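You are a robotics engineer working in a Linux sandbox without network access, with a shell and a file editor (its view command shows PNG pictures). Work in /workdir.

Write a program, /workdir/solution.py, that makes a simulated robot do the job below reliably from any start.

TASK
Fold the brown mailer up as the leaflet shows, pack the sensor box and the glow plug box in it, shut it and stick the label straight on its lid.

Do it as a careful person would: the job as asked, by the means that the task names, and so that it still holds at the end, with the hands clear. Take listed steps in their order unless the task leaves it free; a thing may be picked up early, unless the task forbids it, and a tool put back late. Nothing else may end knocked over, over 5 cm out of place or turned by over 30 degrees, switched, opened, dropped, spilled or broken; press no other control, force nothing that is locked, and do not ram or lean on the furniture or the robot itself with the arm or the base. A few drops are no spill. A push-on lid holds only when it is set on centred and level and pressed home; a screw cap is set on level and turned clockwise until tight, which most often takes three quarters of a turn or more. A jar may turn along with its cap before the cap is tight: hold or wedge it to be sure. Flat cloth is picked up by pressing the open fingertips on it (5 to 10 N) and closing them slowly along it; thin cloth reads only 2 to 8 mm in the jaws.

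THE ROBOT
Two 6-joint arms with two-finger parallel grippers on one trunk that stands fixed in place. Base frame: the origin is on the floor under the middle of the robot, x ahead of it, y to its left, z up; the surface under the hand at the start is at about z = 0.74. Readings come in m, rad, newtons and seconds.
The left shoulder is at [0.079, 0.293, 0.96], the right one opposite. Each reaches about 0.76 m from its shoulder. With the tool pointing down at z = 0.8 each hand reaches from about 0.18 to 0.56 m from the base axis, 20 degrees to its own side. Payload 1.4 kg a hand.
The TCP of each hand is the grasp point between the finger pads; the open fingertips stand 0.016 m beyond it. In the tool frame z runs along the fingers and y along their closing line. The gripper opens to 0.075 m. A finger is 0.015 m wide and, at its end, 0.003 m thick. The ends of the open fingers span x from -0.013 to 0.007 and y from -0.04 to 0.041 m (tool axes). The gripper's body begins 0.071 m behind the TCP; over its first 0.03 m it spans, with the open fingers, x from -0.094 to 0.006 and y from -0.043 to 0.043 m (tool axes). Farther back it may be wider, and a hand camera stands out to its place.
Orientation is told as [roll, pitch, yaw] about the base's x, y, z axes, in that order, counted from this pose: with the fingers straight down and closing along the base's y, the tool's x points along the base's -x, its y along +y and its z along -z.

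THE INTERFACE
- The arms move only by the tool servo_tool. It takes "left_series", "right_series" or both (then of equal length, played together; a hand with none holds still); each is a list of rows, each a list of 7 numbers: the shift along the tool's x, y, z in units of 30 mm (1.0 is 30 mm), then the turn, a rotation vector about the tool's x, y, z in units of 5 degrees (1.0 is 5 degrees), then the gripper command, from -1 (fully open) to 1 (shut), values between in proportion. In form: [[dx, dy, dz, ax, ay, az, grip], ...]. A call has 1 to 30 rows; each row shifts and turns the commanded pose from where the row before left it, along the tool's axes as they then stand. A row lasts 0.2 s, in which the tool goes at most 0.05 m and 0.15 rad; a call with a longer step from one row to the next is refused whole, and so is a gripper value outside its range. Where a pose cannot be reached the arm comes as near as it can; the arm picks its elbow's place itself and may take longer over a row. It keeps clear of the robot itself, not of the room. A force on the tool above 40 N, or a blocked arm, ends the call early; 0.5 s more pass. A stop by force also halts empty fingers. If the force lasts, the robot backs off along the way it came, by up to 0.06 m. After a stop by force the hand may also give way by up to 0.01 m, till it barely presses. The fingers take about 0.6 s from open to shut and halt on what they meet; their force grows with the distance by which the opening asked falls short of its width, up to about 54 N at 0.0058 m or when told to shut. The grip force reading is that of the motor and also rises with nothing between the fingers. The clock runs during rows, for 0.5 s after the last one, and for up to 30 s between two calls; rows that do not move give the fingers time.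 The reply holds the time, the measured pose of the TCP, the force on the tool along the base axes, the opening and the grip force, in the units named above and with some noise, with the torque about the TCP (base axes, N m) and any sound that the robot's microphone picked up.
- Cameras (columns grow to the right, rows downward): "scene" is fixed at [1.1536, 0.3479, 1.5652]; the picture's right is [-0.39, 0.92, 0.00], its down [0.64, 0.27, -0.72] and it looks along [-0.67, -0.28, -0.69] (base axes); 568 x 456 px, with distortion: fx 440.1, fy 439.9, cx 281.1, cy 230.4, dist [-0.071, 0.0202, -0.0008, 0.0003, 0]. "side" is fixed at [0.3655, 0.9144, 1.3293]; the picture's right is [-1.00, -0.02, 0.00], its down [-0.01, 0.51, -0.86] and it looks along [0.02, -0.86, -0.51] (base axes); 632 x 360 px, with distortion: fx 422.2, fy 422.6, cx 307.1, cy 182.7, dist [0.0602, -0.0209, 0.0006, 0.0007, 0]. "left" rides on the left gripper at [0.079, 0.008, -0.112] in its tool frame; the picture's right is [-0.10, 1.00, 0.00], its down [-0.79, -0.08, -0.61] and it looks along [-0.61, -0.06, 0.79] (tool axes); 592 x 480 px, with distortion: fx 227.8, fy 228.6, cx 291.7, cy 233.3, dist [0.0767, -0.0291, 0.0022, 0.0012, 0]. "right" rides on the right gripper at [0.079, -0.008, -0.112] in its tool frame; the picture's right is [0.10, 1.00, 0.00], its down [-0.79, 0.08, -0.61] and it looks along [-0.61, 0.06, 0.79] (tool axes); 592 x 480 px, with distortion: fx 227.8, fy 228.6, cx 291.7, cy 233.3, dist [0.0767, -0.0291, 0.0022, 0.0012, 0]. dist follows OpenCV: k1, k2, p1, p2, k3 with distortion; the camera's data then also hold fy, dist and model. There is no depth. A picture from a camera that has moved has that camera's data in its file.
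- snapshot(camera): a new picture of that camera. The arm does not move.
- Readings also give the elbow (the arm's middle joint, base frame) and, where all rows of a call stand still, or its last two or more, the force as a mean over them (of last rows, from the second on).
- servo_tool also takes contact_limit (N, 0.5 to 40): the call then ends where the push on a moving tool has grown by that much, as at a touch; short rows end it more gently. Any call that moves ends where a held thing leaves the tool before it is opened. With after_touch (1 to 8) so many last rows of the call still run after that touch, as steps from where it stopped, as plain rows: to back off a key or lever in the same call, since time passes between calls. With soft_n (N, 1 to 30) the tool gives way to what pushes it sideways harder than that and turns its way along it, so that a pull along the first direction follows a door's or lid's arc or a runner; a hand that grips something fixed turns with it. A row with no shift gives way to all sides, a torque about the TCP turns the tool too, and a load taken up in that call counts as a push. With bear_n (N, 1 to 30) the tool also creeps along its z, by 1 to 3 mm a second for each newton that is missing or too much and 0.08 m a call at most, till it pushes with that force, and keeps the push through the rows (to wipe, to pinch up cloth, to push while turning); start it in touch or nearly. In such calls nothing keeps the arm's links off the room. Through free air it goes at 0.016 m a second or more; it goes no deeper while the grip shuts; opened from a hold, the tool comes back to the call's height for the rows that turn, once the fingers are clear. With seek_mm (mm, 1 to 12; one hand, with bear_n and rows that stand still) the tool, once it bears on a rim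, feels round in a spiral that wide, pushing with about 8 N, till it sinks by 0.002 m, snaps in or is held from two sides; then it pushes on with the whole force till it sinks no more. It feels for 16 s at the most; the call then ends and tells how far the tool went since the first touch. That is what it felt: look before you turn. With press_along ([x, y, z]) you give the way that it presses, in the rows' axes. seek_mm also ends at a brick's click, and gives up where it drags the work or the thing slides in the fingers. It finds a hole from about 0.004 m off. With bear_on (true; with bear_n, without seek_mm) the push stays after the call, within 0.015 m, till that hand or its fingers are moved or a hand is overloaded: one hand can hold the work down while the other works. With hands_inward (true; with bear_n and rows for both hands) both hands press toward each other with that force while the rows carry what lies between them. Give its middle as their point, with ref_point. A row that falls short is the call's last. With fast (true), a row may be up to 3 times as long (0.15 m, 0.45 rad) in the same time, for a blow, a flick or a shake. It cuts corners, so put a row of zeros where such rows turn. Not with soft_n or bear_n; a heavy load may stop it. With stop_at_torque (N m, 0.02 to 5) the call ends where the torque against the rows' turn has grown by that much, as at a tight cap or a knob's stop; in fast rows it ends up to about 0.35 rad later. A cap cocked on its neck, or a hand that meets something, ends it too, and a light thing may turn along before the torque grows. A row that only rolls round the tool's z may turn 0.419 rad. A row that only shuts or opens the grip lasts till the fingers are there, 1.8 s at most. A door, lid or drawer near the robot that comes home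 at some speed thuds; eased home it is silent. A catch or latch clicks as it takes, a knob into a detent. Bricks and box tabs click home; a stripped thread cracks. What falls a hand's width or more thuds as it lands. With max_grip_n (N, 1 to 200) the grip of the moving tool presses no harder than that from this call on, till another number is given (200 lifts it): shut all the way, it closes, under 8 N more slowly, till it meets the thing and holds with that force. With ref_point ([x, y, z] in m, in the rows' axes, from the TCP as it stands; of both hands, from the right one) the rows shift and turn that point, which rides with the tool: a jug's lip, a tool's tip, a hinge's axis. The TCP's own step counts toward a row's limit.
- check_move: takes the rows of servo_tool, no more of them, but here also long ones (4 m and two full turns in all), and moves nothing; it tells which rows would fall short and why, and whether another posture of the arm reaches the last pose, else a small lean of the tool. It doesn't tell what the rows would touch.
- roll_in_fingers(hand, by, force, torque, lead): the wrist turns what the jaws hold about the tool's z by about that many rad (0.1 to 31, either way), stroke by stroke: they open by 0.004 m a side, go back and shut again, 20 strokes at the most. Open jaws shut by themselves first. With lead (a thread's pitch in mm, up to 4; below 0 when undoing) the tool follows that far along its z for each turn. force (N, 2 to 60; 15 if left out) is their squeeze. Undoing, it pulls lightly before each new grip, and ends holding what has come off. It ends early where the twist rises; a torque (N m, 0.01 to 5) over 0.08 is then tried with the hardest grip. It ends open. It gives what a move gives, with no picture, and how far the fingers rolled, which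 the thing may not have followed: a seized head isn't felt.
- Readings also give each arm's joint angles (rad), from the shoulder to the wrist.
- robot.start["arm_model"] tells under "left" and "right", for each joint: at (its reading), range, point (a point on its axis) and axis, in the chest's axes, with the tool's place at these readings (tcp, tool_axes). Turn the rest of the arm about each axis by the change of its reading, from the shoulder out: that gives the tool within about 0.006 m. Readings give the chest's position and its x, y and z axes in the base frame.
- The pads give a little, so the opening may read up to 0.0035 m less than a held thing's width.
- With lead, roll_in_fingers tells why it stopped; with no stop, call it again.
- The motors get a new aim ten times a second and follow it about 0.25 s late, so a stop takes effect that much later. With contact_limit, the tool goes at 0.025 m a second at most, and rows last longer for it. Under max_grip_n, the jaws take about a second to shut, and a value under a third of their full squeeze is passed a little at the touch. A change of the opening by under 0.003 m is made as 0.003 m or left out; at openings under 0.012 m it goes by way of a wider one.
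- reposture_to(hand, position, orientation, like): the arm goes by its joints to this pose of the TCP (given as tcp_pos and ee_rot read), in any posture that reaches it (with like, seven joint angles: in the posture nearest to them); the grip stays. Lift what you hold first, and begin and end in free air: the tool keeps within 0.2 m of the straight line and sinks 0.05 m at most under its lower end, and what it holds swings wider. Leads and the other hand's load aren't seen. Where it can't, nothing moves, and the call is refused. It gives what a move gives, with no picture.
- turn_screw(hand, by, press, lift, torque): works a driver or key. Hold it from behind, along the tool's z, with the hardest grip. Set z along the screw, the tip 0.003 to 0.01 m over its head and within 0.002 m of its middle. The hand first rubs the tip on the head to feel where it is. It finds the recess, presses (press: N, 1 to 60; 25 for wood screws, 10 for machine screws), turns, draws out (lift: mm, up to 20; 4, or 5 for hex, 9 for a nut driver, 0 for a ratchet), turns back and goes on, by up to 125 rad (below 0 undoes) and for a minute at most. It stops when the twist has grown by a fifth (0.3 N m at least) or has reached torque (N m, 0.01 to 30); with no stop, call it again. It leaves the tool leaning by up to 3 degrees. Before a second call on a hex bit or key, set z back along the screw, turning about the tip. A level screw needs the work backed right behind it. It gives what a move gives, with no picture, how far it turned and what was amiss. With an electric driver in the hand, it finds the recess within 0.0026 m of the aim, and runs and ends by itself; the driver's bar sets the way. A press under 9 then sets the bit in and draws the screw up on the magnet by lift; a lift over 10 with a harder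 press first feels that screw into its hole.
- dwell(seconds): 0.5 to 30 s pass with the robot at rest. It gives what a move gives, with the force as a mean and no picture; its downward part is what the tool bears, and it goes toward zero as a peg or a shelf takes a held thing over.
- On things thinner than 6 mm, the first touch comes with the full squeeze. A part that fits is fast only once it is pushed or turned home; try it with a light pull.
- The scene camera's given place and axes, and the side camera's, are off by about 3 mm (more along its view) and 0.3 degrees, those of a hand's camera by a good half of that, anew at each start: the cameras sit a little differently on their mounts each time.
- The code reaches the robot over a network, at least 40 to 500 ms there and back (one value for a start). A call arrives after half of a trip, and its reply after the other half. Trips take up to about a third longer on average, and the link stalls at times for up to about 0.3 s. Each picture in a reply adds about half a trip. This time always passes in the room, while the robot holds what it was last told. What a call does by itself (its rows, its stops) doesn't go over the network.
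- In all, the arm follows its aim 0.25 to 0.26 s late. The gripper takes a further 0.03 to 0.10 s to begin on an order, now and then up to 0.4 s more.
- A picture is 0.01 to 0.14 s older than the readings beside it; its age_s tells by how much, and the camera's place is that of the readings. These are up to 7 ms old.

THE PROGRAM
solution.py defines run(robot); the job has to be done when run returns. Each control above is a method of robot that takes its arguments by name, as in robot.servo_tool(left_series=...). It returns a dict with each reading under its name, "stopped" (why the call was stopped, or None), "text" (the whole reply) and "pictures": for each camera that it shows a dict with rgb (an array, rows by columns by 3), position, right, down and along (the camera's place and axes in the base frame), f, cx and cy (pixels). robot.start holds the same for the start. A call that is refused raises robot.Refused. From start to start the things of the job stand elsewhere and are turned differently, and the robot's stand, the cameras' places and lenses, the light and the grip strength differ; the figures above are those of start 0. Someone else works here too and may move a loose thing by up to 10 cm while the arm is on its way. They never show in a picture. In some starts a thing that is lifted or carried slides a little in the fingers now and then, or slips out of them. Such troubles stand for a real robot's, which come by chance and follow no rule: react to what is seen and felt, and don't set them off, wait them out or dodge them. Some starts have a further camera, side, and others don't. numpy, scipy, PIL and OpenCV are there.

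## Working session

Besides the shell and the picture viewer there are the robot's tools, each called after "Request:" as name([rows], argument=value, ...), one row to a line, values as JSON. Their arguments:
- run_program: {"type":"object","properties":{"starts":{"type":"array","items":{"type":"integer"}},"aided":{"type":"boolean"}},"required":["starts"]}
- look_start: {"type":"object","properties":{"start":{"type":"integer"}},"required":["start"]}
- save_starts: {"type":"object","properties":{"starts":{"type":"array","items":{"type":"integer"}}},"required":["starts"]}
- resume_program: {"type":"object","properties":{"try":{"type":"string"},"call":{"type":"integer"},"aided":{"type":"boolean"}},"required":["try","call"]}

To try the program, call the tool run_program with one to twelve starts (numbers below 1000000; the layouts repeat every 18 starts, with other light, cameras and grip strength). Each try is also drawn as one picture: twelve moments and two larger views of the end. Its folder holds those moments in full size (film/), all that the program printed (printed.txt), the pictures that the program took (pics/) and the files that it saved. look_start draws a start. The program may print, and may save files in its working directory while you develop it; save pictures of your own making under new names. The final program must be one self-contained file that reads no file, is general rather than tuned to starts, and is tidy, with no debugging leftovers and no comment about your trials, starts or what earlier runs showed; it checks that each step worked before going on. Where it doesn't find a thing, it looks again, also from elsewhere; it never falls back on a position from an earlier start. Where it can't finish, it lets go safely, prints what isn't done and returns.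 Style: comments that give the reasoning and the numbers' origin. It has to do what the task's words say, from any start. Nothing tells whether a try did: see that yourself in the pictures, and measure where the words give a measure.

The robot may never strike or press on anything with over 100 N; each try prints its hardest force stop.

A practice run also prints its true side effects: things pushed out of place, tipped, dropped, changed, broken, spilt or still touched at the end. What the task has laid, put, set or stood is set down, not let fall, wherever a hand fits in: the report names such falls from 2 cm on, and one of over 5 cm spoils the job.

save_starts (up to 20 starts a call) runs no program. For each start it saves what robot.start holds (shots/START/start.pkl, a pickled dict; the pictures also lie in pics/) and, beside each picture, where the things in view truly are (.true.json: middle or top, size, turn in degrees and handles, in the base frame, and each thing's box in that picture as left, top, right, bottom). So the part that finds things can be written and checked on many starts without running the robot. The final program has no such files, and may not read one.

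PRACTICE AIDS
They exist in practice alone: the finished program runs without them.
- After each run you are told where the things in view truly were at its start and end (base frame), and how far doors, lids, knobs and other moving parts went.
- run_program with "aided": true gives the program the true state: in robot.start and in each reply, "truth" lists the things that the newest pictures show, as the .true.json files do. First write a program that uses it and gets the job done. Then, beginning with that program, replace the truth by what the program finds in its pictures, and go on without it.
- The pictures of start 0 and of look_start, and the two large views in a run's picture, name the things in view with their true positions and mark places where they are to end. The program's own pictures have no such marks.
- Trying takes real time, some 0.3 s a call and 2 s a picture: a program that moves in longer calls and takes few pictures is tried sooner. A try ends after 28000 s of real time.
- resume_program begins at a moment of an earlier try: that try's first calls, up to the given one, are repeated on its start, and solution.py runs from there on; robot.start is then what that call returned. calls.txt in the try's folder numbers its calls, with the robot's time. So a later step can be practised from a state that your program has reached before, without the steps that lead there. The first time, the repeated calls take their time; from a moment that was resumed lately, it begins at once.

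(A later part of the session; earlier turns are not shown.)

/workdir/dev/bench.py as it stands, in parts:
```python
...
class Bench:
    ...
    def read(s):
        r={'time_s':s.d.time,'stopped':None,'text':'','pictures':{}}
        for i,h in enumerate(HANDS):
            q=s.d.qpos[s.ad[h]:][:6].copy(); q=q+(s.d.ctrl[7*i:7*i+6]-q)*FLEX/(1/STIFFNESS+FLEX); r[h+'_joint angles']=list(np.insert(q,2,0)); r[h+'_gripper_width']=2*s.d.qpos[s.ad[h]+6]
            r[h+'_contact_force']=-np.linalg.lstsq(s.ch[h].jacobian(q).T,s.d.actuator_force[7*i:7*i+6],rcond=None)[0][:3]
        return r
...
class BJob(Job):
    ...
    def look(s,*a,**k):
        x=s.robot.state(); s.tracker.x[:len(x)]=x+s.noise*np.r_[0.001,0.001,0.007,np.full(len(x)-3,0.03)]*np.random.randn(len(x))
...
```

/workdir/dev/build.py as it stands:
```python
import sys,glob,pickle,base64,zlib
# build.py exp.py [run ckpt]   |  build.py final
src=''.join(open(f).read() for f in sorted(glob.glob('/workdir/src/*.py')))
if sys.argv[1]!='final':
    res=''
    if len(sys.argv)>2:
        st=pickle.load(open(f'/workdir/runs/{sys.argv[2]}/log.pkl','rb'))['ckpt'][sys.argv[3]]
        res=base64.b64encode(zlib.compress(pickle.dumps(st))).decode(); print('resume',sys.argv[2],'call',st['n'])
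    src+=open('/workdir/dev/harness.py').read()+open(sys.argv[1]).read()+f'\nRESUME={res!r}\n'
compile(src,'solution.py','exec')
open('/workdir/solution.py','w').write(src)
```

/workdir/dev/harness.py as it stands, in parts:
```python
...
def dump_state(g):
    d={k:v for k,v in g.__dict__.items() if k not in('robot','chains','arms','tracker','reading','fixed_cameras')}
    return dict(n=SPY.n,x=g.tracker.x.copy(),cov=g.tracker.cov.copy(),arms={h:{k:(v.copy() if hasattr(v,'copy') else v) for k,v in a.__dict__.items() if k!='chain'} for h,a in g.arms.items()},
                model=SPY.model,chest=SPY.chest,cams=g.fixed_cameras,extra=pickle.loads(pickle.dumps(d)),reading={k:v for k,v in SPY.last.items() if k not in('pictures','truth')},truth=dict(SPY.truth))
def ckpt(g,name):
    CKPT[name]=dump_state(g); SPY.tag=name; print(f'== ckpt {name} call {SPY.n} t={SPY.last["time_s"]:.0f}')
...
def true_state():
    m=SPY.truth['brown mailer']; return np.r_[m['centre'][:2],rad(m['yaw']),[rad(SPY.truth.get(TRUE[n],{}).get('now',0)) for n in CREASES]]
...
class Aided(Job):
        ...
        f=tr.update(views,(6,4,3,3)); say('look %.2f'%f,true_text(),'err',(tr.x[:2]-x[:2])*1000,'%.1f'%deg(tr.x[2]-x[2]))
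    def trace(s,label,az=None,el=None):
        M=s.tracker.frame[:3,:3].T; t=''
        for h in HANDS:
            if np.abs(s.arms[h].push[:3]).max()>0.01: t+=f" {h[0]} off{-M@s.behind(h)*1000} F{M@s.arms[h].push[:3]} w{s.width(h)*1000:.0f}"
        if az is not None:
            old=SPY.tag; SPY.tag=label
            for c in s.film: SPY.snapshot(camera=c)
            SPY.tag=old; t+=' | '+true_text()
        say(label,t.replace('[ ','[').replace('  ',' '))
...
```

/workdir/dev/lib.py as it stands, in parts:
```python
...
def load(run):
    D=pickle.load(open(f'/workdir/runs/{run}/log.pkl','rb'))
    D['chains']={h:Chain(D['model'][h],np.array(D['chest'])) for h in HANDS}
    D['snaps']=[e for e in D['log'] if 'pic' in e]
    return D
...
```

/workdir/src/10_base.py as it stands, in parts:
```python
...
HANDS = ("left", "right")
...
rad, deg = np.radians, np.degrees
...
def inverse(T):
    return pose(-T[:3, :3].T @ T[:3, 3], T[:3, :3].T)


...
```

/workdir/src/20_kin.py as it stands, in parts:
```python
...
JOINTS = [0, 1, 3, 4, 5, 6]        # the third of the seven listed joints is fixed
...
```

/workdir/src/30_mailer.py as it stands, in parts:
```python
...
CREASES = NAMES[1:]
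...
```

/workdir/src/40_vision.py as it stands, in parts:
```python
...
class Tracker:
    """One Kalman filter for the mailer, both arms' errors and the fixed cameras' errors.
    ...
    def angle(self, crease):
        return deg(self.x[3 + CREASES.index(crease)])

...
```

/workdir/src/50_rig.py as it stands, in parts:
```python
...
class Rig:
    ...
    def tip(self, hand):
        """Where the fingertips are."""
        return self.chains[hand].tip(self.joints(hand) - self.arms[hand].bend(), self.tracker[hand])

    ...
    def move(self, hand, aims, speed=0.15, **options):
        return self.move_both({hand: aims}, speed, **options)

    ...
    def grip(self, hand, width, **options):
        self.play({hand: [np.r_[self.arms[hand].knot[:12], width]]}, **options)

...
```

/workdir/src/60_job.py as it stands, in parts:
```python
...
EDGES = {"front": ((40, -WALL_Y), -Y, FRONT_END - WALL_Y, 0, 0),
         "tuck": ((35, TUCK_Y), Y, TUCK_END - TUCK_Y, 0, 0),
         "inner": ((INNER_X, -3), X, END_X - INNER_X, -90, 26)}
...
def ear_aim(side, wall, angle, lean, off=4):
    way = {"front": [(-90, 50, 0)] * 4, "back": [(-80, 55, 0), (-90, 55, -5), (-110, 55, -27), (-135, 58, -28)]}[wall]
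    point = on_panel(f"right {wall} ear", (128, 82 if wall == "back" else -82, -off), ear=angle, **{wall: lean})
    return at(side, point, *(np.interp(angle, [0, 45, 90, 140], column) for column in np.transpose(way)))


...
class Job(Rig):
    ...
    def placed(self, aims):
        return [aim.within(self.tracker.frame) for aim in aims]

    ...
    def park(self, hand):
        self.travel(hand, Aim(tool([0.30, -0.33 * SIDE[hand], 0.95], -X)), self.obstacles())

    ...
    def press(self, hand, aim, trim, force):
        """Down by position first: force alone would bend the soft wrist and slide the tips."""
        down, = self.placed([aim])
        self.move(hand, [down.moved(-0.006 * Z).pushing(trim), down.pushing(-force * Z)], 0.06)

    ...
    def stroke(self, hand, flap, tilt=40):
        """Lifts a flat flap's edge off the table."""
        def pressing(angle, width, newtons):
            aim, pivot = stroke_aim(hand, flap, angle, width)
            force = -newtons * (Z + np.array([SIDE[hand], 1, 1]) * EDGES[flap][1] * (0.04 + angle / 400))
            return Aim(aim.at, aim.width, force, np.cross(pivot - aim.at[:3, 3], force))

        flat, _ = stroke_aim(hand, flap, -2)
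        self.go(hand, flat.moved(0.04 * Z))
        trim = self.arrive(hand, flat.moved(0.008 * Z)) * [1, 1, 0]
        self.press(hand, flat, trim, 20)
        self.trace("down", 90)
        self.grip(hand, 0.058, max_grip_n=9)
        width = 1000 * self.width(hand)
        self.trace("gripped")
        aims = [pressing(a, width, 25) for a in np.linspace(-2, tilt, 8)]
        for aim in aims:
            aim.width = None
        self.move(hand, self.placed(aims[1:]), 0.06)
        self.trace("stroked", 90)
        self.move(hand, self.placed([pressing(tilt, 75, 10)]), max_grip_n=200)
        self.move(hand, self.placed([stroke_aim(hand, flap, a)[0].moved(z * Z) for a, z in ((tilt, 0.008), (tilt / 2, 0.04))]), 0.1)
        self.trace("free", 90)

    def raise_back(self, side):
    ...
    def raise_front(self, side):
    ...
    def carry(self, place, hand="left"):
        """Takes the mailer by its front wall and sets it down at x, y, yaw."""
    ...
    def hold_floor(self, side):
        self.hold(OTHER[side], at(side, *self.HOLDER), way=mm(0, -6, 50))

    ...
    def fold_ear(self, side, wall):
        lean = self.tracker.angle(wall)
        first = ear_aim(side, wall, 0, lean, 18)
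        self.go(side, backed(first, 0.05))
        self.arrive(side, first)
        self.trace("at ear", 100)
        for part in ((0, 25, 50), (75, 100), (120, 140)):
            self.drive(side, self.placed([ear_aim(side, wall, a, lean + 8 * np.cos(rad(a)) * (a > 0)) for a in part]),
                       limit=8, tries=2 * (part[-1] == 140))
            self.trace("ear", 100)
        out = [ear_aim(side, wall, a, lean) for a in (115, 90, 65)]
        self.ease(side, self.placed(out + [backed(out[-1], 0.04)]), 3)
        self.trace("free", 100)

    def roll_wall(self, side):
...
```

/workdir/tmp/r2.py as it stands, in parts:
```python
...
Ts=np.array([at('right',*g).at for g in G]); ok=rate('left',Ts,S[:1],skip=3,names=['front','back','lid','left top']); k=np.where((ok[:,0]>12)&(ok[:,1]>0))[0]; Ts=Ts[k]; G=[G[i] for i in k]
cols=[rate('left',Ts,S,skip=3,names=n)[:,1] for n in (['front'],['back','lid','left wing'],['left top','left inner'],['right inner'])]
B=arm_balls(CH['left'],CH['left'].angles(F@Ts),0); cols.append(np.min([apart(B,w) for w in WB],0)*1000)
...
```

```bash
cd /workdir && cat dev/e5.py dev/e6.py | head -60; cat > dev/e8.py <<'EOF'
def experiment(g):
    g.film=('side',)
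    tr=g.trace; n=[0]
    def trace(label,az=None,el=None):
        n[0]+=1
        if label=='free' or (label=='back' and n[0]>8) or (label=='front' and n[0]>3): tr(label,az)
    g.trace=trace
    g.raise_back('left'); del g.trace; g.look('scene','side'); ckpt(g,'back'); n[0]=0; g.trace=trace
    g.raise_front('right'); del g.trace; g.look('scene','side'); ckpt(g,'front')
EOF
python3 dev/build.py dev/e8.py 024_start1 stroked
```

```text
def experiment(g):
    tr=g.tracker; M=tr.frame; h='right'
    def W(x,y,z,cam,lean=0,to=None): return tr.frame@tool(mm(x,y,z),heading(rad(cam)),lean,None if to is None else heading(rad(to)))
    def true(n): return SPY.truth['brown mailer '+n]['now']
    x=45; tilt=5
    def P(a,w,N=0,z=0,y=-46):
        piv=apply(M,mm(x,y,2.8))
        T=shifted(about(piv,-M[:3,0]*rad(a))@W(x,y-w/2,2.8,0,tilt,0),Z*z/1000)
        return (T,np.r_[-N*Z,np.cross(piv-T[:3,3],-N*Z)])
    for k in range(4):
        a=true('front wall')
        if a>42: break
        w=min(75,8+66.3*np.cos(rad(a))+2)
        g.move(h,[P(2,75,z=10)],grip=OPEN); g.move(h,[P(2,w,z=8)],grip=opening(w/1000)); g.move(h,[P(2,w),P(2,w,22)],0.05); where(g,h)
        g.set_grip(h,opening((w-14)/1000),max_grip_n=10); where(g,h); w2=g.width(h)*1000
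        g.move(h,[P(b,w2,22,y=-46-(w-w2)/2) for b in np.linspace(2,36,7)[1:]],speed=0.06); where(g,h); peek(g,h)
        g.set_grip(h,OPEN); g.move(h,[P(36,75,z=10),P(2,75,z=10)],0.08); peek(g,h)
    ckpt(g,'front2')
    for w in (60,45,30,15,5):
        g.move(h,[P(-5*(w>20),w,8,z=2,y=-50)],0.05,grip=opening(w/1000),max_grip_n=200); where(g,h)
    g.set_grip(h,SHUT); peek(g,h)
    def G(a,N=8): return (about(apply(M,mm(x,-54,1.4)),-M[:3,0]*rad(a))@W(x,-54,6,0,tilt,0),-N*Z)
    for a in (0,15,25,35):
        g.move(h,[G(0)],0.05); g.set_grip(h,SHUT); g.move(h,[G(a)],0.05); where(g,h); peek(g,h); g.move(h,[G(0,0)],0.05); g.set_grip(h,OPEN); peek(g,h,tag='free')
    g.robot.dwell(seconds=20); peek(g,h)
    ckpt(g,'front3')
def experiment(g):
    tr=g.tracker; h='right'; o='left'
    def W(x,y,z,cam,lean=0,to=None): return tr.frame@tool(mm(x,y,z),heading(rad(cam)),lean,None if to is None else heading(rad(to)))
    def true(n): return SPY.truth['brown mailer '+n]['now']
    def sync():
        m=SPY.truth['brown mailer']; tr.x[:3]=[m['centre'][0]+0.001,m['centre'][1],rad(m['yaw'])]
    g.move(h,[shifted(g.goal(h),Z*0.09)]); sync()
    def P(a,r=50,out=3):
        return W(25,-54-r*np.cos(rad(a))-out*np.sin(rad(a)),1.4+r*np.sin(rad(a))-out*np.cos(rad(a)),0,45,-70)
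    g.move_both({h:[W(25,-105,95,0,45,-70)],o:[W(-10,45,100,-120,30,150)]},grips={h:SHUT,o:SHUT})
    g.move(h,[P(55,out=8)])
    g.move(o,[W(10,45,12,-120,30,150)]); g.drive({o:[W(10,45,6,-120,30,150)]}); g.move(o,[(W(10,45,3,-120,30,150),-20*Z)],0.05); where(g,o)
    a0=55
    for a in (105,120,135,150,165):
        g.drive({h:[P(b) for b in np.arange(a0+10,a+1,5)][1::2]+[P(a)]}); where(g,h); peek(g,'scene',tag=f'{a}'); print('   push',tr.frame[:3,:3].T@g.arms[h].push[:3])
        a0=int(0.7*(a-20))-5
        g.move(h,[(P(b),g.arms[h].push[:3]*max(0,(b-a0-10)/(a-a0-10))) for b in np.linspace(a,a0,6)[1:]],0.1); peek(g,'scene',tag='free'); sync()
    ckpt(g,'over')
    g.move(h,[P(a0-20),shifted(P(a0-20),Z*0.05)]); peek(g,'side',h)
resume 024_start1 call 79
```

Request:
resume_program(try="024_start1", call=79, aided=true)

```text
start 1: the program ran to its end; ended at 200 s after 91 calls; force stops 0; side effects: none; picture: runs/028_start1/film.png
truly, at the start (base frame, m): brown mailer middle [0.471, 0.086, 0.741], turned -44.0 degrees; sensor box middle [0.391, 0.435, 0.75], turned 142.0 degrees; brown mailer inside top [0.473, 0.089, 0.743], turned -44.0 degrees; glow plug box middle [0.525, 0.424, 0.749], turned 44.0 degrees; label middle [0.477, -0.326, 0.815], turned -94.0 degrees; brown mailer front wall middle [0.41, 0.024, 0.741], turned to 0.0 degrees (shut 90.0, open 0.0); brown mailer left front ear middle [0.329, 0.103, 0.741], turned to -0.0 degrees (shut 90.0, open 0.0); brown mailer left inner wall middle [0.326, 0.225, 0.741], turned to 0.0 degrees (shut 90.0, open 0.0); brown mailer left wall top middle [0.353, 0.2, 0.741], turned to 0.0 degrees (shut 90.0, open 0.0); brown mailer left outer wall middle [0.379, 0.174, 0.741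], turned to -0.0 degrees (shut 90.0, open 0.0); brown mailer left back ear middle [0.448, 0.227, 0.741], turned to 0.0 degrees (shut 90.0, open 0.0); brown mailer right front ear middle [0.493, -0.055, 0.741], turned to -0.0 degrees (shut 90.0, open 0.0); brown mailer left lid wing middle [0.514, 0.285, 0.741], turned to 0.0 degrees (shut 90.0, open 0.0); brown mailer back wall middle [0.531, 0.149, 0.741], turned to -0.0 degrees (shut 90.0, open 0.0); brown mailer right outer wall middle [0.562, -0.002, 0.741], turned to -0.0 degrees (shut 90.0, open 0.0); brown mailer right wall top middle [0.589, -0.027, 0.741], turned to 0.0 degrees (shut 90.0, open 0.0)
truly, at the end (base frame, m): brown mailer middle [0.407, 0.058, 0.741], turned -26.0 degrees; sensor box middle [0.391, 0.435, 0.75], turned 142.0 degrees; brown mailer inside top [0.409, 0.061, 0.743], turned -26.0 degrees; glow plug box middle [0.534, 0.41, 0.749], turned 46.0 degrees; label middle [0.477, -0.326, 0.815], turned -94.0 degrees; brown mailer front wall middle [0.382, 0.006, 0.775], turned to 84.3 degrees (shut 90.0, open 0.0); brown mailer right front ear middle [0.48, -0.05, 0.773], turned to -19.7 degrees (shut 90.0, open 0.0); brown mailer back wall middle [0.433, 0.112, 0.775], turned to 80.2 degrees (shut 90.0, open 0.0); brown mailer lid middle [0.445, 0.136, 0.856], turned to -14.0 degrees (shut 90.0, open 0.0); brown mailer left front ear middle [0.278, 0.047, 0.773], turned to -21.9 degrees (shut 90.0, open 0.0); brown mailer left lid wing middle [0.349, 0.182, 0.855], turned to 0.1 degrees (shut 90.0, open 0.0); brown mailer right outer wall middle [0.522, 0.002, 0.742], turned to 0.1 degrees (shut 90.0, open 0.0); brown mailer right lid wing middle [0.541, 0.089, 0.855], turned to -1.3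 degrees (shut 90.0, open 0.0); brown mailer tuck flap middle [0.455, 0.157, 0.933], turned to 19.5 degrees (shut 90.0, open 0.0); brown mailer left outer wall middle [0.293, 0.113, 0.742], turned to 0.0 degrees (shut 90.0, open 0.0); brown mailer left back ear middle [0.339, 0.17, 0.771], turned to -29.9 degrees (shut 90.0, open 0.0)
truly, parts that move: brown mailer front wall turns from 90 (shut) to 0 (open) degrees: 0 at the start, 0 to 152.6 on the way, 84.3 at the end; brown mailer left front ear turns from 90 (shut) to 0 (open) degrees: -0 at the start, -49.4 to -0 on the way, -21.9 at the end; brown mailer left inner wall turns from 90 (shut) to 0 (open) degrees: 0 at the start, -0.1 to 0 on the way, -0.1 at the end; brown mailer left wall top turns from 90 (shut) to 0 (open) degrees: 0 at the start, -0.1 to 0 on the way, -0.1 at the end; brown mailer left outer wall turns from 90 (shut) to 0 (open) degrees: -0 at the start, -0 to 0.1 on the way, 0 at the end; brown mailer left back ear turns from 90 (shut) to 0 (open) degrees: 0 at the start, -70.5 to 0 on the way, -29.9 at the end; brown mailer right front ear turns from 90 (shut) to 0 (open) degrees: -0 at the start, -43.3 to -0 on the way, -19.7 at the end; brown mailer left lid wing turns from 90 (shut) to 0 (open) degrees: 0 at the start, 0 to 0.1 on the way, 0.1 at the end
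[122 t=151] back  l off[-0.1 -0.2 3.4] F[0.1 -0.2 -3.7] w0 r off[-1.5 0.8 2.5] F[ 0.  0. -25.] w0 | (416,64,-26) front=15 back=135 lid=6 tuck=20
[124 t=152] back  l off[-0.5 2. 10.8] F[0.5 -0.7 -5. ] w0 r off[-1.2 0.9 2.4] F[ 0.  0. -25.] w0 | (416,64,-26) front=15 back=140 lid=-2 tuck=20 LBE=-9 RW=-4
[129 t=155] back  l off[-1.3 -6.2 7.5] F[ 4.2 -5. -14.6] w0 r off[-1.5 1.1 2.8] F[ 0.  0. -25.] w0 | (416,64,-26) front=15 back=159 lid=-38 tuck=20 LBE=-70 RBE=-70 RW=-9
[132 t=161] free  | (407,58,-26) front=15 back=80 lid=-14 tuck=20 LBE=-30 RBE=-70
[134 t=161] look 0.67 (407,58,-26) front=15 back=80 lid=-14 tuck=20 LBE=-30 RBE=-70 err [ 0.3 -0. ] 0.1
== ckpt back call 134 t=161
[154 t=187] front  l off[0.1 -1.5 0.9] F[ 0.  0. -25.] w0 r off[3.3 4.2 7.7] F[0. 1.6 2.9] w0 | (407,58,-26) front=91 back=80 lid=-14 tuck=20 LBE=-30 RBE=-30
[159 t=191] front  l off[0.1 -1.5 0.9] F[ 0.  0. -25.] w0 r off[1.3 4.7 5.3] F[-0.2 1.3 -1. ] w0 | (407,58,-26) front=135 back=80 lid=-14 tuck=20 LBE=-30 RBE=-30
[165 t=195] front  l off[0.6 -1.2 0.8] F[ 0.  0. -25.] w0 r off[0.4 7.1 13.2] F[-0.1  8. -13.7] w0 | (407,58,-26) front=153 back=80 lid=-14 tuck=20 LFE=-49 LBE=-30 RFE=-43 RBE=-30
[168 t=200] free  | (407,58,-26) front=84 back=80 lid=-14 tuck=20 LFE=-22 LBE=-30 RFE=-20 RBE=-30
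[170 t=200] look 0.89 (407,58,-26) front=84 back=80 lid=-14 tuck=20 LFE=-22 LBE=-30 RFE=-20 RBE=-30 err [ 0.5 -0.3] 0.3
== ckpt front call 170 t=200
== ckpt end call 170 t=200
```

```bash
cd /workdir && python3 - <<'EOF'
import re
p='src/60_job.py'; s=open(p).read()
s=s.replace('''        lean = self.tracker.angle(wall)
        first = ear_aim(side, wall, 0, lean, 18)''','''        lean, now = self.tracker.angle(wall), self.tracker.angle(f"{side} {wall} ear")
        first = ear_aim(side, wall, now, lean, 16)''')
s=s.replace("for part in ((0, 25, 50), (75, 100), (120, 140)):","for part in ((now, 10, 50), (75, 100), (120, 140)):")
open(p,'w').write(s)
EOF
cat > dev/e9.py <<'EOF'
def experiment(g):
    g.film=(); g.trace=lambda *a:None
    g.carry(np.array([0.405,0.10,rad(-90)])); g.look('scene','left'); ckpt(g,'turned')
    for h in ('left','right'): g.stroke(h,'inner'); g.park(h)
    g.look('scene'); ckpt(g,'inner')
    g.hold_floor('right')
    for w in ('front','back'): g.fold_ear('right',w); g.look('right')
    del g.trace; ckpt(g,'ears'); g.film=('side','right')
    g.roll_wall('right'); ckpt(g,'rolled')
EOF
python3 dev/build.py dev/e9.py 028_start1 front
```

```text
resume 028_start1 call 170
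```

Request:
resume_program(try="028_start1", call=170, aided=true)

```text
start 1: the program crashed; ended at 217 s after 16 calls; force stops 0; side effects: none; picture: runs/029_start1/film.png
truly, at the start (base frame, m): brown mailer middle [0.471, 0.086, 0.741], turned -44.0 degrees; sensor box middle [0.391, 0.435, 0.75], turned 142.0 degrees; brown mailer inside top [0.473, 0.089, 0.743], turned -44.0 degrees; glow plug box middle [0.525, 0.424, 0.749], turned 44.0 degrees; label middle [0.477, -0.326, 0.815], turned -94.0 degrees; brown mailer front wall middle [0.41, 0.024, 0.741], turned to 0.0 degrees (shut 90.0, open 0.0); brown mailer left front ear middle [0.329, 0.103, 0.741], turned to -0.0 degrees (shut 90.0, open 0.0); brown mailer left inner wall middle [0.326, 0.225, 0.741], turned to 0.0 degrees (shut 90.0, open 0.0); brown mailer left wall top middle [0.353, 0.2, 0.741], turned to 0.0 degrees (shut 90.0, open 0.0); brown mailer left outer wall middle [0.379, 0.174, 0.741], turned to -0.0 degrees (shut 90.0, open 0.0); brown mailer left back ear middle [0.448, 0.227, 0.741], turned to 0.0 degrees (shut 90.0, open 0.0); brown mailer right front ear middle [0.493, -0.055, 0.741], turned to -0.0 degrees (shut 90.0, open 0.0); brown mailer left lid wing middle [0.514, 0.285, 0.741], turned to 0.0 degrees (shut 90.0, open 0.0); brown mailer back wall middle [0.531, 0.149, 0.741], turned to -0.0 degrees (shut 90.0, open 0.0); brown mailer right outer wall middle [0.562, -0.002, 0.741], turned to -0.0 degrees (shut 90.0, open 0.0); brown mailer right wall top middle [0.589, -0.027, 0.741], turned to 0.0 degrees (shut 90.0, open 0.0)
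truly, at the end (base frame, m): brown mailer middle [0.401, 0.096, 0.741], turned -91.0 degrees; sensor box middle [0.391, 0.435, 0.75], turned 142.0 degrees; brown mailer inside top [0.405, 0.096, 0.743], turned -91.0 degrees; glow plug box middle [0.534, 0.41, 0.749], turned 46.0 degrees; label middle [0.477, -0.326, 0.815], turned -94.0 degrees; brown mailer front wall middle [0.344, 0.097, 0.775], turned to 84.4 degrees (shut 90.0, open 0.0); brown mailer left front ear middle [0.337, 0.209, 0.773], turned to -21.9 degrees (shut 90.0, open 0.0); brown mailer left outer wall middle [0.403, 0.223, 0.742], turned to 0.4 degrees (shut 90.0, open 0.0); brown mailer back wall middle [0.461, 0.095, 0.775], turned to 79.9 degrees (shut 90.0, open 0.0); brown mailer lid middle [0.488, 0.095, 0.855], turned to -14.0 degrees (shut 90.0, open 0.0); brown mailer left lid wing middle [0.49, 0.201, 0.855], turned to 0.1 degrees (shut 90.0, open 0.0); brown mailer left back ear middle [0.472, 0.207, 0.771], turned to -25.3 degrees (shut 90.0, open 0.0); brown mailer left wall top middle [0.403, 0.26, 0.742], turned to -0.1 degrees (shut 90.0, open 0.0); brown mailer right front ear middle [0.334, -0.016, 0.773], turned to -19.7 degrees (shut 90.0, open 0.0); brown mailer tuck flap middle [0.512, 0.094, 0.933], turned to 19.5 degrees (shut 90.0, open 0.0); brown mailer left inner wall middle [0.404, 0.296, 0.742], turned to -0.1 degrees (shut 90.0, open 0.0)
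truly, parts that move: brown mailer front wall turns from 90 (shut) to 0 (open) degrees: 0 at the start, 0 to 152.6 on the way, 84.4 at the end; brown mailer left front ear turns from 90 (shut) to 0 (open) degrees: -0 at the start, -49.4 to -0 on the way, -21.9 at the end; brown mailer left inner wall turns from 90 (shut) to 0 (open) degrees: 0 at the start, -0.1 to 0 on the way, -0.1 at the end; brown mailer left wall top turns from 90 (shut) to 0 (open) degrees: 0 at the start, -0.1 to 0 on the way, -0.1 at the end; brown mailer left outer wall turns from 90 (shut) to 0 (open) degrees: -0 at the start, -0 to 0.7 on the way, 0.4 at the end; brown mailer left back ear turns from 90 (shut) to 0 (open) degrees: 0 at the start, -70.5 to 0 on the way, -25.3 at the end; brown mailer right front ear turns from 90 (shut) to 0 (open) degrees: -0 at the start, -43.3 to -0 on the way, -19.7 at the end; brown mailer left lid wing turns from 90 (shut) to 0 (open) degrees: 0 at the start, 0 to 0.1 on the way, 0.1 at the end
[186 t=217] look 0.79 (401,96,-91) front=84 back=80 lid=-14 tuck=20 LFE=-22 LBE=-25 RFE=-20 RBE=-30 err [ 0.4 -0.2] 0.5
Traceback (most recent call last):
  File "solution.py", line 1252, in run
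    try: experiment(g)
         ~~~~~~~~~~^^^
  File "solution.py", line 1294, in experiment
    g.carry(np.array([0.405,0.10,rad(-90)])); g.look('scene','left'); ckpt(g,'turned')
                                                                      ~~~~^^^^^^^^^^^^
  File "solution.py", line 1225, in ckpt
    CKPT[name]=dump_state(g); SPY.tag=name; print(f'== ckpt {name} call {SPY.n} t={SPY.last["time_s"]:.0f}')
               ~~~~~~~~~~^^^
  File "solution.py", line 1223, in dump_state
    model=SPY.model,chest=SPY.chest,cams=g.fixed_cameras,extra=pickle.loads(pickle.dumps(d)),reading={k:v for k,v in SPY.last.items() if k not in('pictures','truth')},truth=dict(SPY.truth))
                                                                            ~~~~~~~~~~~~^^^
AttributeError: Can't get local object 'experiment.<locals>.<lambda>'
Traceback (most recent call last):
  File "solution.py", line 1254, in run
    ckpt(g,'end')
    ~~~~^^^^^^^^^
  File "solution.py", line 1225, in ckpt
    CKPT[name]=dump_state(g); SPY.tag=name; print(f'== ckpt {name} call {SPY.n} t={SPY.last["time_s"]:.0f}')
               ~~~~~~~~~~^^^
  File "solution.py", line 1223, in dump_state
    model=SPY.model,chest=SPY.chest,cams=g.fixed_cameras,extra=pickle.loads(pickle.dumps(d)),reading={k:v for k,v in SPY.last.items() if k not in('pictures','truth')},truth=dict(SPY.truth))
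                                                                            ~~~~~~~~~~~~^^^
AttributeError: Can't get local object 'experiment.<locals>.<lambda>'
```

```bash
cd /workdir && python3 - <<'EOF'
p='dev/harness.py'; s=open(p).read()
s=s.replace("'reading','fixed_cameras')}","'reading','fixed_cameras','film','show') and not callable(v)}")
s=s.replace("    def trace(s,label,az=None,el=None):\n","    show=None\n    def trace(s,label,az=None,el=None):\n        if s.show is not None and label not in s.show: return\n")
open(p,'w').write(s)
EOF
cat > dev/e9.py <<'EOF'
def experiment(g):
    g.film=(); g.show=()
    g.carry(np.array([0.405,0.10,rad(-90)])); g.look('scene','left'); ckpt(g,'turned')
    for h in ('left','right'): g.stroke(h,'inner'); g.park(h)
    g.look('scene'); ckpt(g,'inner')
    g.hold_floor('right')
    for w in ('front','back'): g.fold_ear('right',w); g.look('right')
    g.show=None; ckpt(g,'ears'); g.film=('side','right')
    g.roll_wall('right'); ckpt(g,'rolled')
EOF
python3 dev/build.py dev/e9.py 028_start1 front
```

```text
resume 028_start1 call 170
```

Request:
resume_program(try="028_start1", call=170, aided=true)

```text
start 1: the program ran to its end; ended at 333 s after 127 calls; force stops 0; side effects: po mailer is still touched; picture: runs/030_start1/film.png
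truly, at the start (base frame, m): brown mailer middle [0.471, 0.086, 0.741], turned -44.0 degrees; sensor box middle [0.391, 0.435, 0.75], turned 142.0 degrees; brown mailer inside top [0.473, 0.089, 0.743], turned -44.0 degrees; glow plug box middle [0.525, 0.424, 0.749], turned 44.0 degrees; label middle [0.477, -0.326, 0.815], turned -94.0 degrees; brown mailer front wall middle [0.41, 0.024, 0.741], turned to 0.0 degrees (shut 90.0, open 0.0); brown mailer left front ear middle [0.329, 0.103, 0.741], turned to -0.0 degrees (shut 90.0, open 0.0); brown mailer left inner wall middle [0.326, 0.225, 0.741], turned to 0.0 degrees (shut 90.0, open 0.0); brown mailer left wall top middle [0.353, 0.2, 0.741], turned to 0.0 degrees (shut 90.0, open 0.0); brown mailer left outer wall middle [0.379, 0.174, 0.741], turned to -0.0 degrees (shut 90.0, open 0.0); brown mailer left back ear middle [0.448, 0.227, 0.741], turned to 0.0 degrees (shut 90.0, open 0.0); brown mailer right front ear middle [0.493, -0.055, 0.741], turned to -0.0 degrees (shut 90.0, open 0.0); brown mailer left lid wing middle [0.514, 0.285, 0.741], turned to 0.0 degrees (shut 90.0, open 0.0); brown mailer back wall middle [0.531, 0.149, 0.741], turned to -0.0 degrees (shut 90.0, open 0.0); brown mailer right outer wall middle [0.562, -0.002, 0.741], turned to -0.0 degrees (shut 90.0, open 0.0); brown mailer right wall top middle [0.589, -0.027, 0.741], turned to 0.0 degrees (shut 90.0, open 0.0)
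truly, at the end (base frame, m): brown mailer middle [0.405, 0.096, 0.741], turned -90.0 degrees; sensor box middle [0.391, 0.435, 0.75], turned 142.0 degrees; brown mailer inside top [0.409, 0.096, 0.743], turned -90.0 degrees; glow plug box middle [0.534, 0.41, 0.749], turned 46.0 degrees; label middle [0.477, -0.326, 0.815], turned -94.0 degrees; brown mailer front wall middle [0.342, 0.096, 0.774], turned to 74.5 degrees (shut 90.0, open 0.0); brown mailer right front ear middle [0.365, 0.001, 0.779], turned to 76.2 degrees (shut 90.0, open 0.0); brown mailer back wall middle [0.467, 0.096, 0.774], turned to 76.4 degrees (shut 90.0, open 0.0); brown mailer right back ear middle [0.445, -0.003, 0.778], turned to 68.2 degrees (shut 90.0, open 0.0); brown mailer left outer wall middle [0.406, 0.223, 0.742], turned to 0.0 degrees (shut 90.0, open 0.0); brown mailer left front ear middle [0.335, 0.209, 0.77], turned to -21.8 degrees (shut 90.0, open 0.0); brown mailer right outer wall middle [0.405, -0.031, 0.742], turned to 0.0 degrees (shut 90.0, open 0.0); brown mailer left back ear middle [0.477, 0.207, 0.77], turned to -25.4 degrees (shut 90.0, open 0.0); brown mailer right lid wing middle [0.499, -0.011, 0.853], turned to -1.2 degrees (shut 90.0, open 0.0); brown mailer right wall top middle [0.404, -0.068, 0.742], turned to -0.1 degrees (shut 90.0, open 0.0); brown mailer lid middle [0.499, 0.096, 0.853], turned to -14.1 degrees (shut 90.0, open 0.0)
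truly, parts that move: brown mailer front wall turns from 90 (shut) to 0 (open) degrees: 0 at the start, 0 to 88.2 on the way, 74.5 at the end; brown mailer left front ear turns from 90 (shut) to 0 (open) degrees: -0 at the start, -21.9 to -0 on the way, -21.8 at the end; brown mailer left inner wall turns from 90 (shut) to 0 (open) degrees: 0 at the start, -0.2 to 42.7 on the way, 17.5 at the end; brown mailer left wall top turns from 90 (shut) to 0 (open) degrees: 0 at the start, -0.3 to 0.2 on the way, -0.2 at the end; brown mailer left outer wall turns from 90 (shut) to 0 (open) degrees: -0 at the start, -0.2 to 0.8 on the way, 0 at the end; brown mailer left back ear turns from 90 (shut) to 0 (open) degrees: 0 at the start, -29.9 to 0 on the way, -25.4 at the end; brown mailer right front ear turns from 90 (shut) to 0 (open) degrees: -0 at the start, -36.5 to 141.8 on the way, 76.2 at the end; brown mailer left lid wing turns from 90 (shut) to 0 (open) degrees: 0 at the start, 0 to 0.1 on the way, 0.1 at the end
[186 t=218] look 0.81 (403,97,-91) front=83 back=80 lid=-14 tuck=20 LFE=-22 LBE=-25 RFE=-20 RBE=-30 err [ 0.5 -0.3] 0.7
== ckpt turned call 186 t=218
[206 t=259] look 0.91 (404,94,-90) front=83 back=80 lid=-14 tuck=20 LFE=-22 LBE=-25 LI=18 RFE=-20 RBE=-30 err [-0.2  2.1] -0.2
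== ckpt inner call 206 t=259
[228 t=283] look 0.50 (405,96,-90) front=75 back=79 lid=-14 tuck=20 LFE=-22 LBE=-25 LI=18 RFE=76 RBE=-30 err [ 0.5 -0.3] -0.3
[248 t=302] look 0.77 (405,96,-90) front=75 back=76 lid=-14 tuck=20 LFE=-22 LBE=-25 LI=18 RFE=76 RBE=68 err [ 0.9 -0.5] -0.4
== ckpt ears call 248 t=302
[260 t=310] roll  l off[0.1 -5.3 2.5] F[ 0.  0. -25.] w0 r off[0.1 -0.9 0.1] F[1.8 -0.6 1.4] w0 | (405,96,-90) front=75 back=76 lid=-14 tuck=20 LFE=-22 LBE=-25 LI=18 RFE=76 RBE=68
[268 t=316] roll  l off[0.1 -5.3 2.5] F[ 0.  0. -25.] w0 r off[-0.1 -0. -0.3] F[1.3 -0.8 0.7] w10 | (405,96,-90) front=75 back=76 lid=-14 tuck=20 LFE=-22 LBE=-25 LI=18 RFE=76 RBE=68
[273 t=320] roll  l off[0.1 -5.3 2.5] F[ 0.  0. -25.] w0 r off[0.3 0.4 -1.3] F[2.2 -0.9 1.3] w60 | (405,96,-90) front=75 back=76 lid=-14 tuck=20 LFE=-22 LBE=-25 LI=18 RFE=76 RBE=68
[277 t=322] roll  l off[0.1 -5.3 2.5] F[ 0.  0. -25.] w0 r off[0.  0.8 -0.2] F[1.9 -0.8 1.4] w63 | (405,96,-90) front=75 back=76 lid=-14 tuck=20 LFE=-22 LBE=-25 LI=18 RFE=76 RBE=68
[281 t=325] roll  l off[0.1 -5.3 2.5] F[ 0.  0. -25.] w0 r off[2.4 0.6 0.9] F[1.6 -0.9 1.6] w57 | (405,96,-90) front=75 back=76 lid=-14 tuck=20 LFE=-22 LBE=-25 LI=18 RFE=76 RBE=68
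[285 t=328] roll  l off[0.1 -5.3 2.5] F[ 0.  0. -25.] w0 r off[0.6 -0.8 -0.1] F[0.6 -0.6 0.5] w51 | (405,96,-90) front=75 back=76 lid=-14 tuck=20 LFE=-22 LBE=-25 LI=18 RFE=76 RBE=68
[288 t=329] roll  l off[0.1 -5.3 2.5] F[ 0.  0. -25.] w0 r off[-0.4 2.4 2.6] F[0.5 -0.5 0.3] w40 | (405,96,-90) front=75 back=76 lid=-14 tuck=20 LFE=-22 LBE=-25 LI=18 RFE=76 RBE=68
[291 t=330] roll  l off[0.1 -5.3 2.5] F[ 0.  0. -25.] w0 r off[-0.5 5.4 3.6] F[0.3 -0.6 -0.4] w22 | (405,96,-90) front=75 back=76 lid=-14 tuck=20 LFE=-22 LBE=-25 LI=18 RFE=77 RBE=68
[294 t=332] pinch  l off[0.1 -5.3 2.5] F[ 0.  0. -25.] w0 r off[-0.1 6.3 4.2] F[0.3 -0.6 -0.4] w0 | (405,96,-90) front=74 back=76 lid=-14 tuck=20 LFE=-22 LBE=-25 LI=18 RFE=89 RBE=68
[297 t=333] free  l off[0.1 -5.3 2.5] F[ 0.  0. -25.] w0 | (405,96,-90) front=74 back=76 lid=-14 tuck=20 LFE=-22 LBE=-25 LI=18 RFE=76 RBE=68
== ckpt rolled call 297 t=333
== ckpt end call 297 t=333
```

```bash
cd /workdir && cat runs/030_start1/printed.txt | head -20 | cut -c1-250; python3 - <<'EOF'
import sys; sys.path.insert(0,'dev')
from lib import *
D=load('030_start1')
for e in D['log']:
    if 186<e['n']<=206 and 'time_s' in e['r']:
        r=e['r']; hs=[h for h in HANDS if h+'_series' in e['kw']]
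        for h in hs:
            ch=D['chains'][h]; tr=Tracker(D['chains']); tr.x=e['x']; q=np.array(r[h+'_joint angles'])[JOINTS]
            M=inverse(tr.frame); T=M@ch.tip(q,tr[h]); G=M@ch.tip(e['qd'][h],tr[h])
            print(e['n'],h,len(e['kw'][h+'_series']),(T[:3,3]*1000).round(1),(G[:3,3]*1000).round(1),'w %.1f'%(r[h+'_gripper_width']*1000),'ff',r[h+'_finger_force'],e['push'][h][:3].round(0),r['stopped'],deg(q).round(0))
EOF
```

```text
[186 t=218] look 0.81 (403,97,-91) front=83 back=80 lid=-14 tuck=20 LFE=-22 LBE=-25 RFE=-20 RBE=-30 err [ 0.5 -0.3] 0.7
== ckpt turned call 186 t=218
[206 t=259] look 0.91 (404,94,-90) front=83 back=80 lid=-14 tuck=20 LFE=-22 LBE=-25 LI=18 RFE=-20 RBE=-30 err [-0.2  2.1] -0.2
== ckpt inner call 206 t=259
[228 t=283] look 0.50 (405,96,-90) front=75 back=79 lid=-14 tuck=20 LFE=-22 LBE=-25 LI=18 RFE=76 RBE=-30 err [ 0.5 -0.3] -0.3
[248 t=302] look 0.77 (405,96,-90) front=75 back=76 lid=-14 tuck=20 LFE=-22 LBE=-25 LI=18 RFE=76 RBE=68 err [ 0.9 -0.5] -0.4
== ckpt ears call 248 t=302
[260 t=310] roll  l off[0.1 -5.3 2.5] F[ 0.  0. -25.] w0 r off[0.1 -0.9 0.1] F[1.8 -0.6 1.4] w0 | (405,96,-90) front=75 back=76 lid=-14 tuck=20 LFE=-22 LBE=-25 LI=18 RFE=76 RBE=68
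[268 t=316] roll  l off[0.1 -5.3 2.5] F[ 0.  0. -25.] w0 r off[-0.1 -0. -0.3] F[1.3 -0.8 0.7] w10 | (405,96,-90) front=75 back=76 lid=-14 tuck=20 LFE=-22 LBE=-25 LI=18 RFE=76 RBE=68
[273 t=320] roll  l off[0.1 -5.3 2.5] F[ 0.  0. -25.] w0 r off[0.3 0.4 -1.3] F[2.2 -0.9 1.3] w60 | (405,96,-90) front=75 back=76 lid=-14 tuck=20 LFE=-22 LBE=-25 LI=18 RFE=76 RBE=68
[277 t=322] roll  l off[0.1 -5.3 2.5] F[ 0.  0. -25.] w0 r off[0.  0.8 -0.2] F[1.9 -0.8 1.4] w63 | (405,96,-90) front=75 back=76 lid=-14 tuck=20 LFE=-22 LBE=-25 LI=18 RFE=76 RBE=68
[281 t=325] roll  l off[0.1 -5.3 2.5] F[ 0.  0. -25.] w0 r off[2.4 0.6 0.9] F[1.6 -0.9 1.6] w57 | (405,96,-90) front=75 back=76 lid=-14 tuck=20 LFE=-22 LBE=-25 LI=18 RFE=76 RBE=68
[285 t=328] roll  l off[0.1 -5.3 2.5] F[ 0.  0. -25.] w0 r off[0.6 -0.8 -0.1] F[0.6 -0.6 0.5] w51 | (405,96,-90) front=75 back=76 lid=-14 tuck=20 LFE=-22 LBE=-25 LI=18 RFE=76 RBE=68
[288 t=329] roll  l off[0.1 -5.3 2.5] F[ 0.  0. -25.] w0 r off[-0.4 2.4 2.6] F[0.5 -0.5 0.3] w40 | (405,96,-90) front=75 back=76 lid=-14 tuck=20 LFE=-22 LBE=-25 LI=18 RFE=76 RBE=68
[291 t=330] roll  l off[0.1 -5.3 2.5] F[ 0.  0. -25.] w0 r off[-0.5 5.4 3.6] F[0.3 -0.6 -0.4] w22 | (405,96,-90) front=75 back=76 lid=-14 tuck=20 LFE=-22 LBE=-25 LI=18 RFE=77 RBE=68
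[294 t=332] pinch  l off[0.1 -5.3 2.5] F[ 0.  0. -25.] w0 r off[-0.1 6.3 4.2] F[0.3 -0.6 -0.4] w0 | (405,96,-90) front=74 back=76 lid=-14 tuck=20 LFE=-22 LBE=-25 LI=18 RFE=89 RBE=68
[297 t=333] free  l off[0.1 -5.3 2.5] F[ 0.  0. -25.] w0 | (405,96,-90) front=74 back=76 lid=-14 tuck=20 LFE=-22 LBE=-25 LI=18 RFE=76 RBE=68
== ckpt rolled call 297 t=333
== ckpt end call 297 t=333
187 left 19 [-194.    -5.6   38.9] [-197.8   -3.    44.6] w 74.6 ff 0.1 [0. 0. 0.] None [ -1.  17. 133.   4.  85.   4.]
188 left 2 [-193.3   -6.2    7.6] [-197.8   -3.    12.6] w 74.6 ff 0.0 [0. 0. 0.] None [ -1.  23. 135.  -4.  85.   4.]
189 left 1 [-195.1   -6.4    7.4] [-197.8   -3.1   12.6] w 74.6 ff 0.2 [-1.  1.  4.] None [ -1.  23. 135.  -4.  85.   4.]
190 left 1 [-194.4   -6.2    7.5] [-197.8   -3.1   12.6] w 74.6 ff 0.1 [-1.  1.  4.] None [ -1.  23. 135.  -4.  85.   4.]
191 left 7 [-196.3  -12.7    0.4] [-197.8   -3.     4.6] w 74.4 ff 0.1 [  0.   0. -20.] None [ -1.  24. 135.  -3.  87.   3.]
192 left 1 [-196.9  -12.6    0.3] [-197.8   -3.     4.6] w 69.4 ff 7.7 [  0.   0. -20.] None [ -1.  24. 135.  -3.  87.   3.]
193 left 15 [-183.7   -8.7   21.7] [-184.8   -3.    27.5] w 60.8 ff 11.6 [ -0.  -3. -25.] None [ 24.  33. 124.  11. 133.  12.]
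194 left 3 [-189.2   -7.6   28.6] [-187.    -3.    29.3] w 74.4 ff 0.0 [ -0.  -1. -10.] None [ 23.  32. 125.  10. 134.  11.]
195 left 6 [-190.    -5.    56.1] [-194.4   -3.    58.5] w 74.9 ff 0.0 [0. 0. 0.] None [ 12.  17. 130.  10. 111.   7.]
196 left 7 [-231.9 -105.5  203.8] [-232.6 -104.8  210. ] w 74.9 ff 0.0 [0. 0. 0.] None [ -8.   4. 105.  72.  88.  -4.]
197 right 8 [193.4  -3.9  41.8] [197.8  -3.   44.6] w 74.9 ff 0.0 [0. 0. 0.] None [ 33.  28. 115.  16. 102.  32.]
198 right 2 [194.9  -2.9  11.5] [197.8  -3.   12.6] w 74.9 ff 0.0 [0. 0. 0.] None [ 33.  32. 117.  10. 102.  32.]
199 right 1 [196.9  -2.8  11.8] [197.8  -2.9  12.6] w 74.9 ff 0.0 [-0. -1.  1.] None [ 33.  32. 117.  10. 103.  32.]
200 right 7 [199.2  -8.    2.9] [197.8  -3.    4.6] w 74.6 ff 0.0 [  0.   0. -20.] None [ 33.  33. 118.   9. 103.  32.]
201 right 1 [204.2  -7.9   2.3] [197.8  -3.    4.6] w 59.5 ff 4.7 [  0.   0. -20.] None [ 33.  33. 118.  10. 103.  31.]
202 right 15 [186.6  -5.   19.8] [181.   -3.   24.3] w 56.7 ff 0.1 [  0.   3. -25.] None [ 47.  60.  71.  64. 134.  43.]
203 right 3 [194.2  -3.   28.4] [187.   -3.   29.3] w 74.1 ff 0.0 [  0.   1. -10.] None [ 47.  58.  74.  63. 136.  42.]
204 right 6 [192.1  -0.   57.8] [194.4  -3.   58.5] w 74.9 ff 0.1 [0. 0. 0.] None [ 41.  38.  96.  40. 122.  35.]
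205 right 9 [424.4 -99.1 211.1] [ 427.3 -101.1  210. ] w 74.9 ff 0.0 [0. 0. 0.] None [ -5.   5. 102.  75.  91.  -4.]
```

View /workdir/runs/030_start1/film.png

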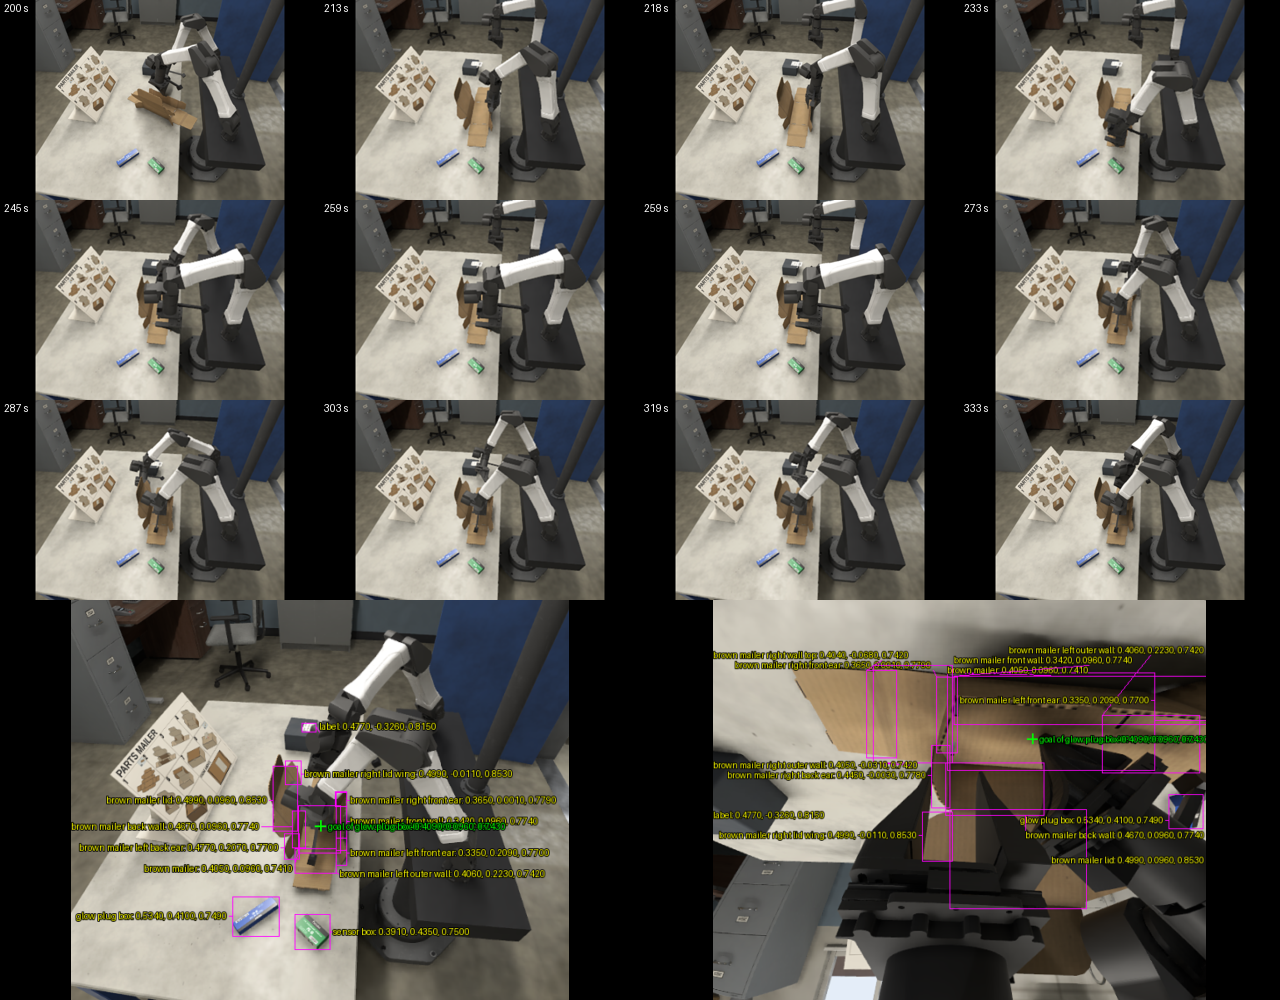

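```bash
cd /workdir && python3 - <<'EOF'
p='src/60_job.py'; s=open(p).read()
old=s[s.index("        self.grip(hand, 0.058, max_grip_n=9)"):s.index('        self.trace("stroked", 90)')]
new='''        # The jaws shut no farther than the flap is long, or the hind finger would slide onto it.
        length = EDGES[flap][2]
        self.grip(hand, (length + 1) / 1000, max_grip_n=9)
        width = 1000 * self.width(hand)
        self.trace("gripped")
        aims = [pressing(a, width, 25) for a in np.linspace(-2, tilt, 8)]
        for i, aim in enumerate(aims):
            aim.width = (length - 4) / 1000 if i > 1 else None
        self.move(hand, self.placed(aims[1:]), 0.06)
'''
s=s.replace(old,new)
s=s.replace("        self.press(hand, flat, trim, 20)\n","        self.press(hand, flat, trim, 22)\n")
open(p,'w').write(s)
EOF
cat > dev/e9.py <<'EOF'
def experiment(g):
    g.film=(); g.show=('gripped','stroked')
    for h in ('left','right'): g.stroke(h,'inner'); g.look(h); g.park(h)
    ckpt(g,'inner'); g.show=()
    assert true_state()[3+CREASES.index('right inner')]>0.2
    g.hold_floor('right')
    for w in ('front','back'): g.fold_ear('right',w); g.look('right')
    g.show=None; ckpt(g,'ears'); g.film=('side','right')
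    g.roll_wall('right'); ckpt(g,'rolled')
EOF
python3 dev/build.py dev/e9.py 030_start1 turned
```

```text
resume 030_start1 call 186
```

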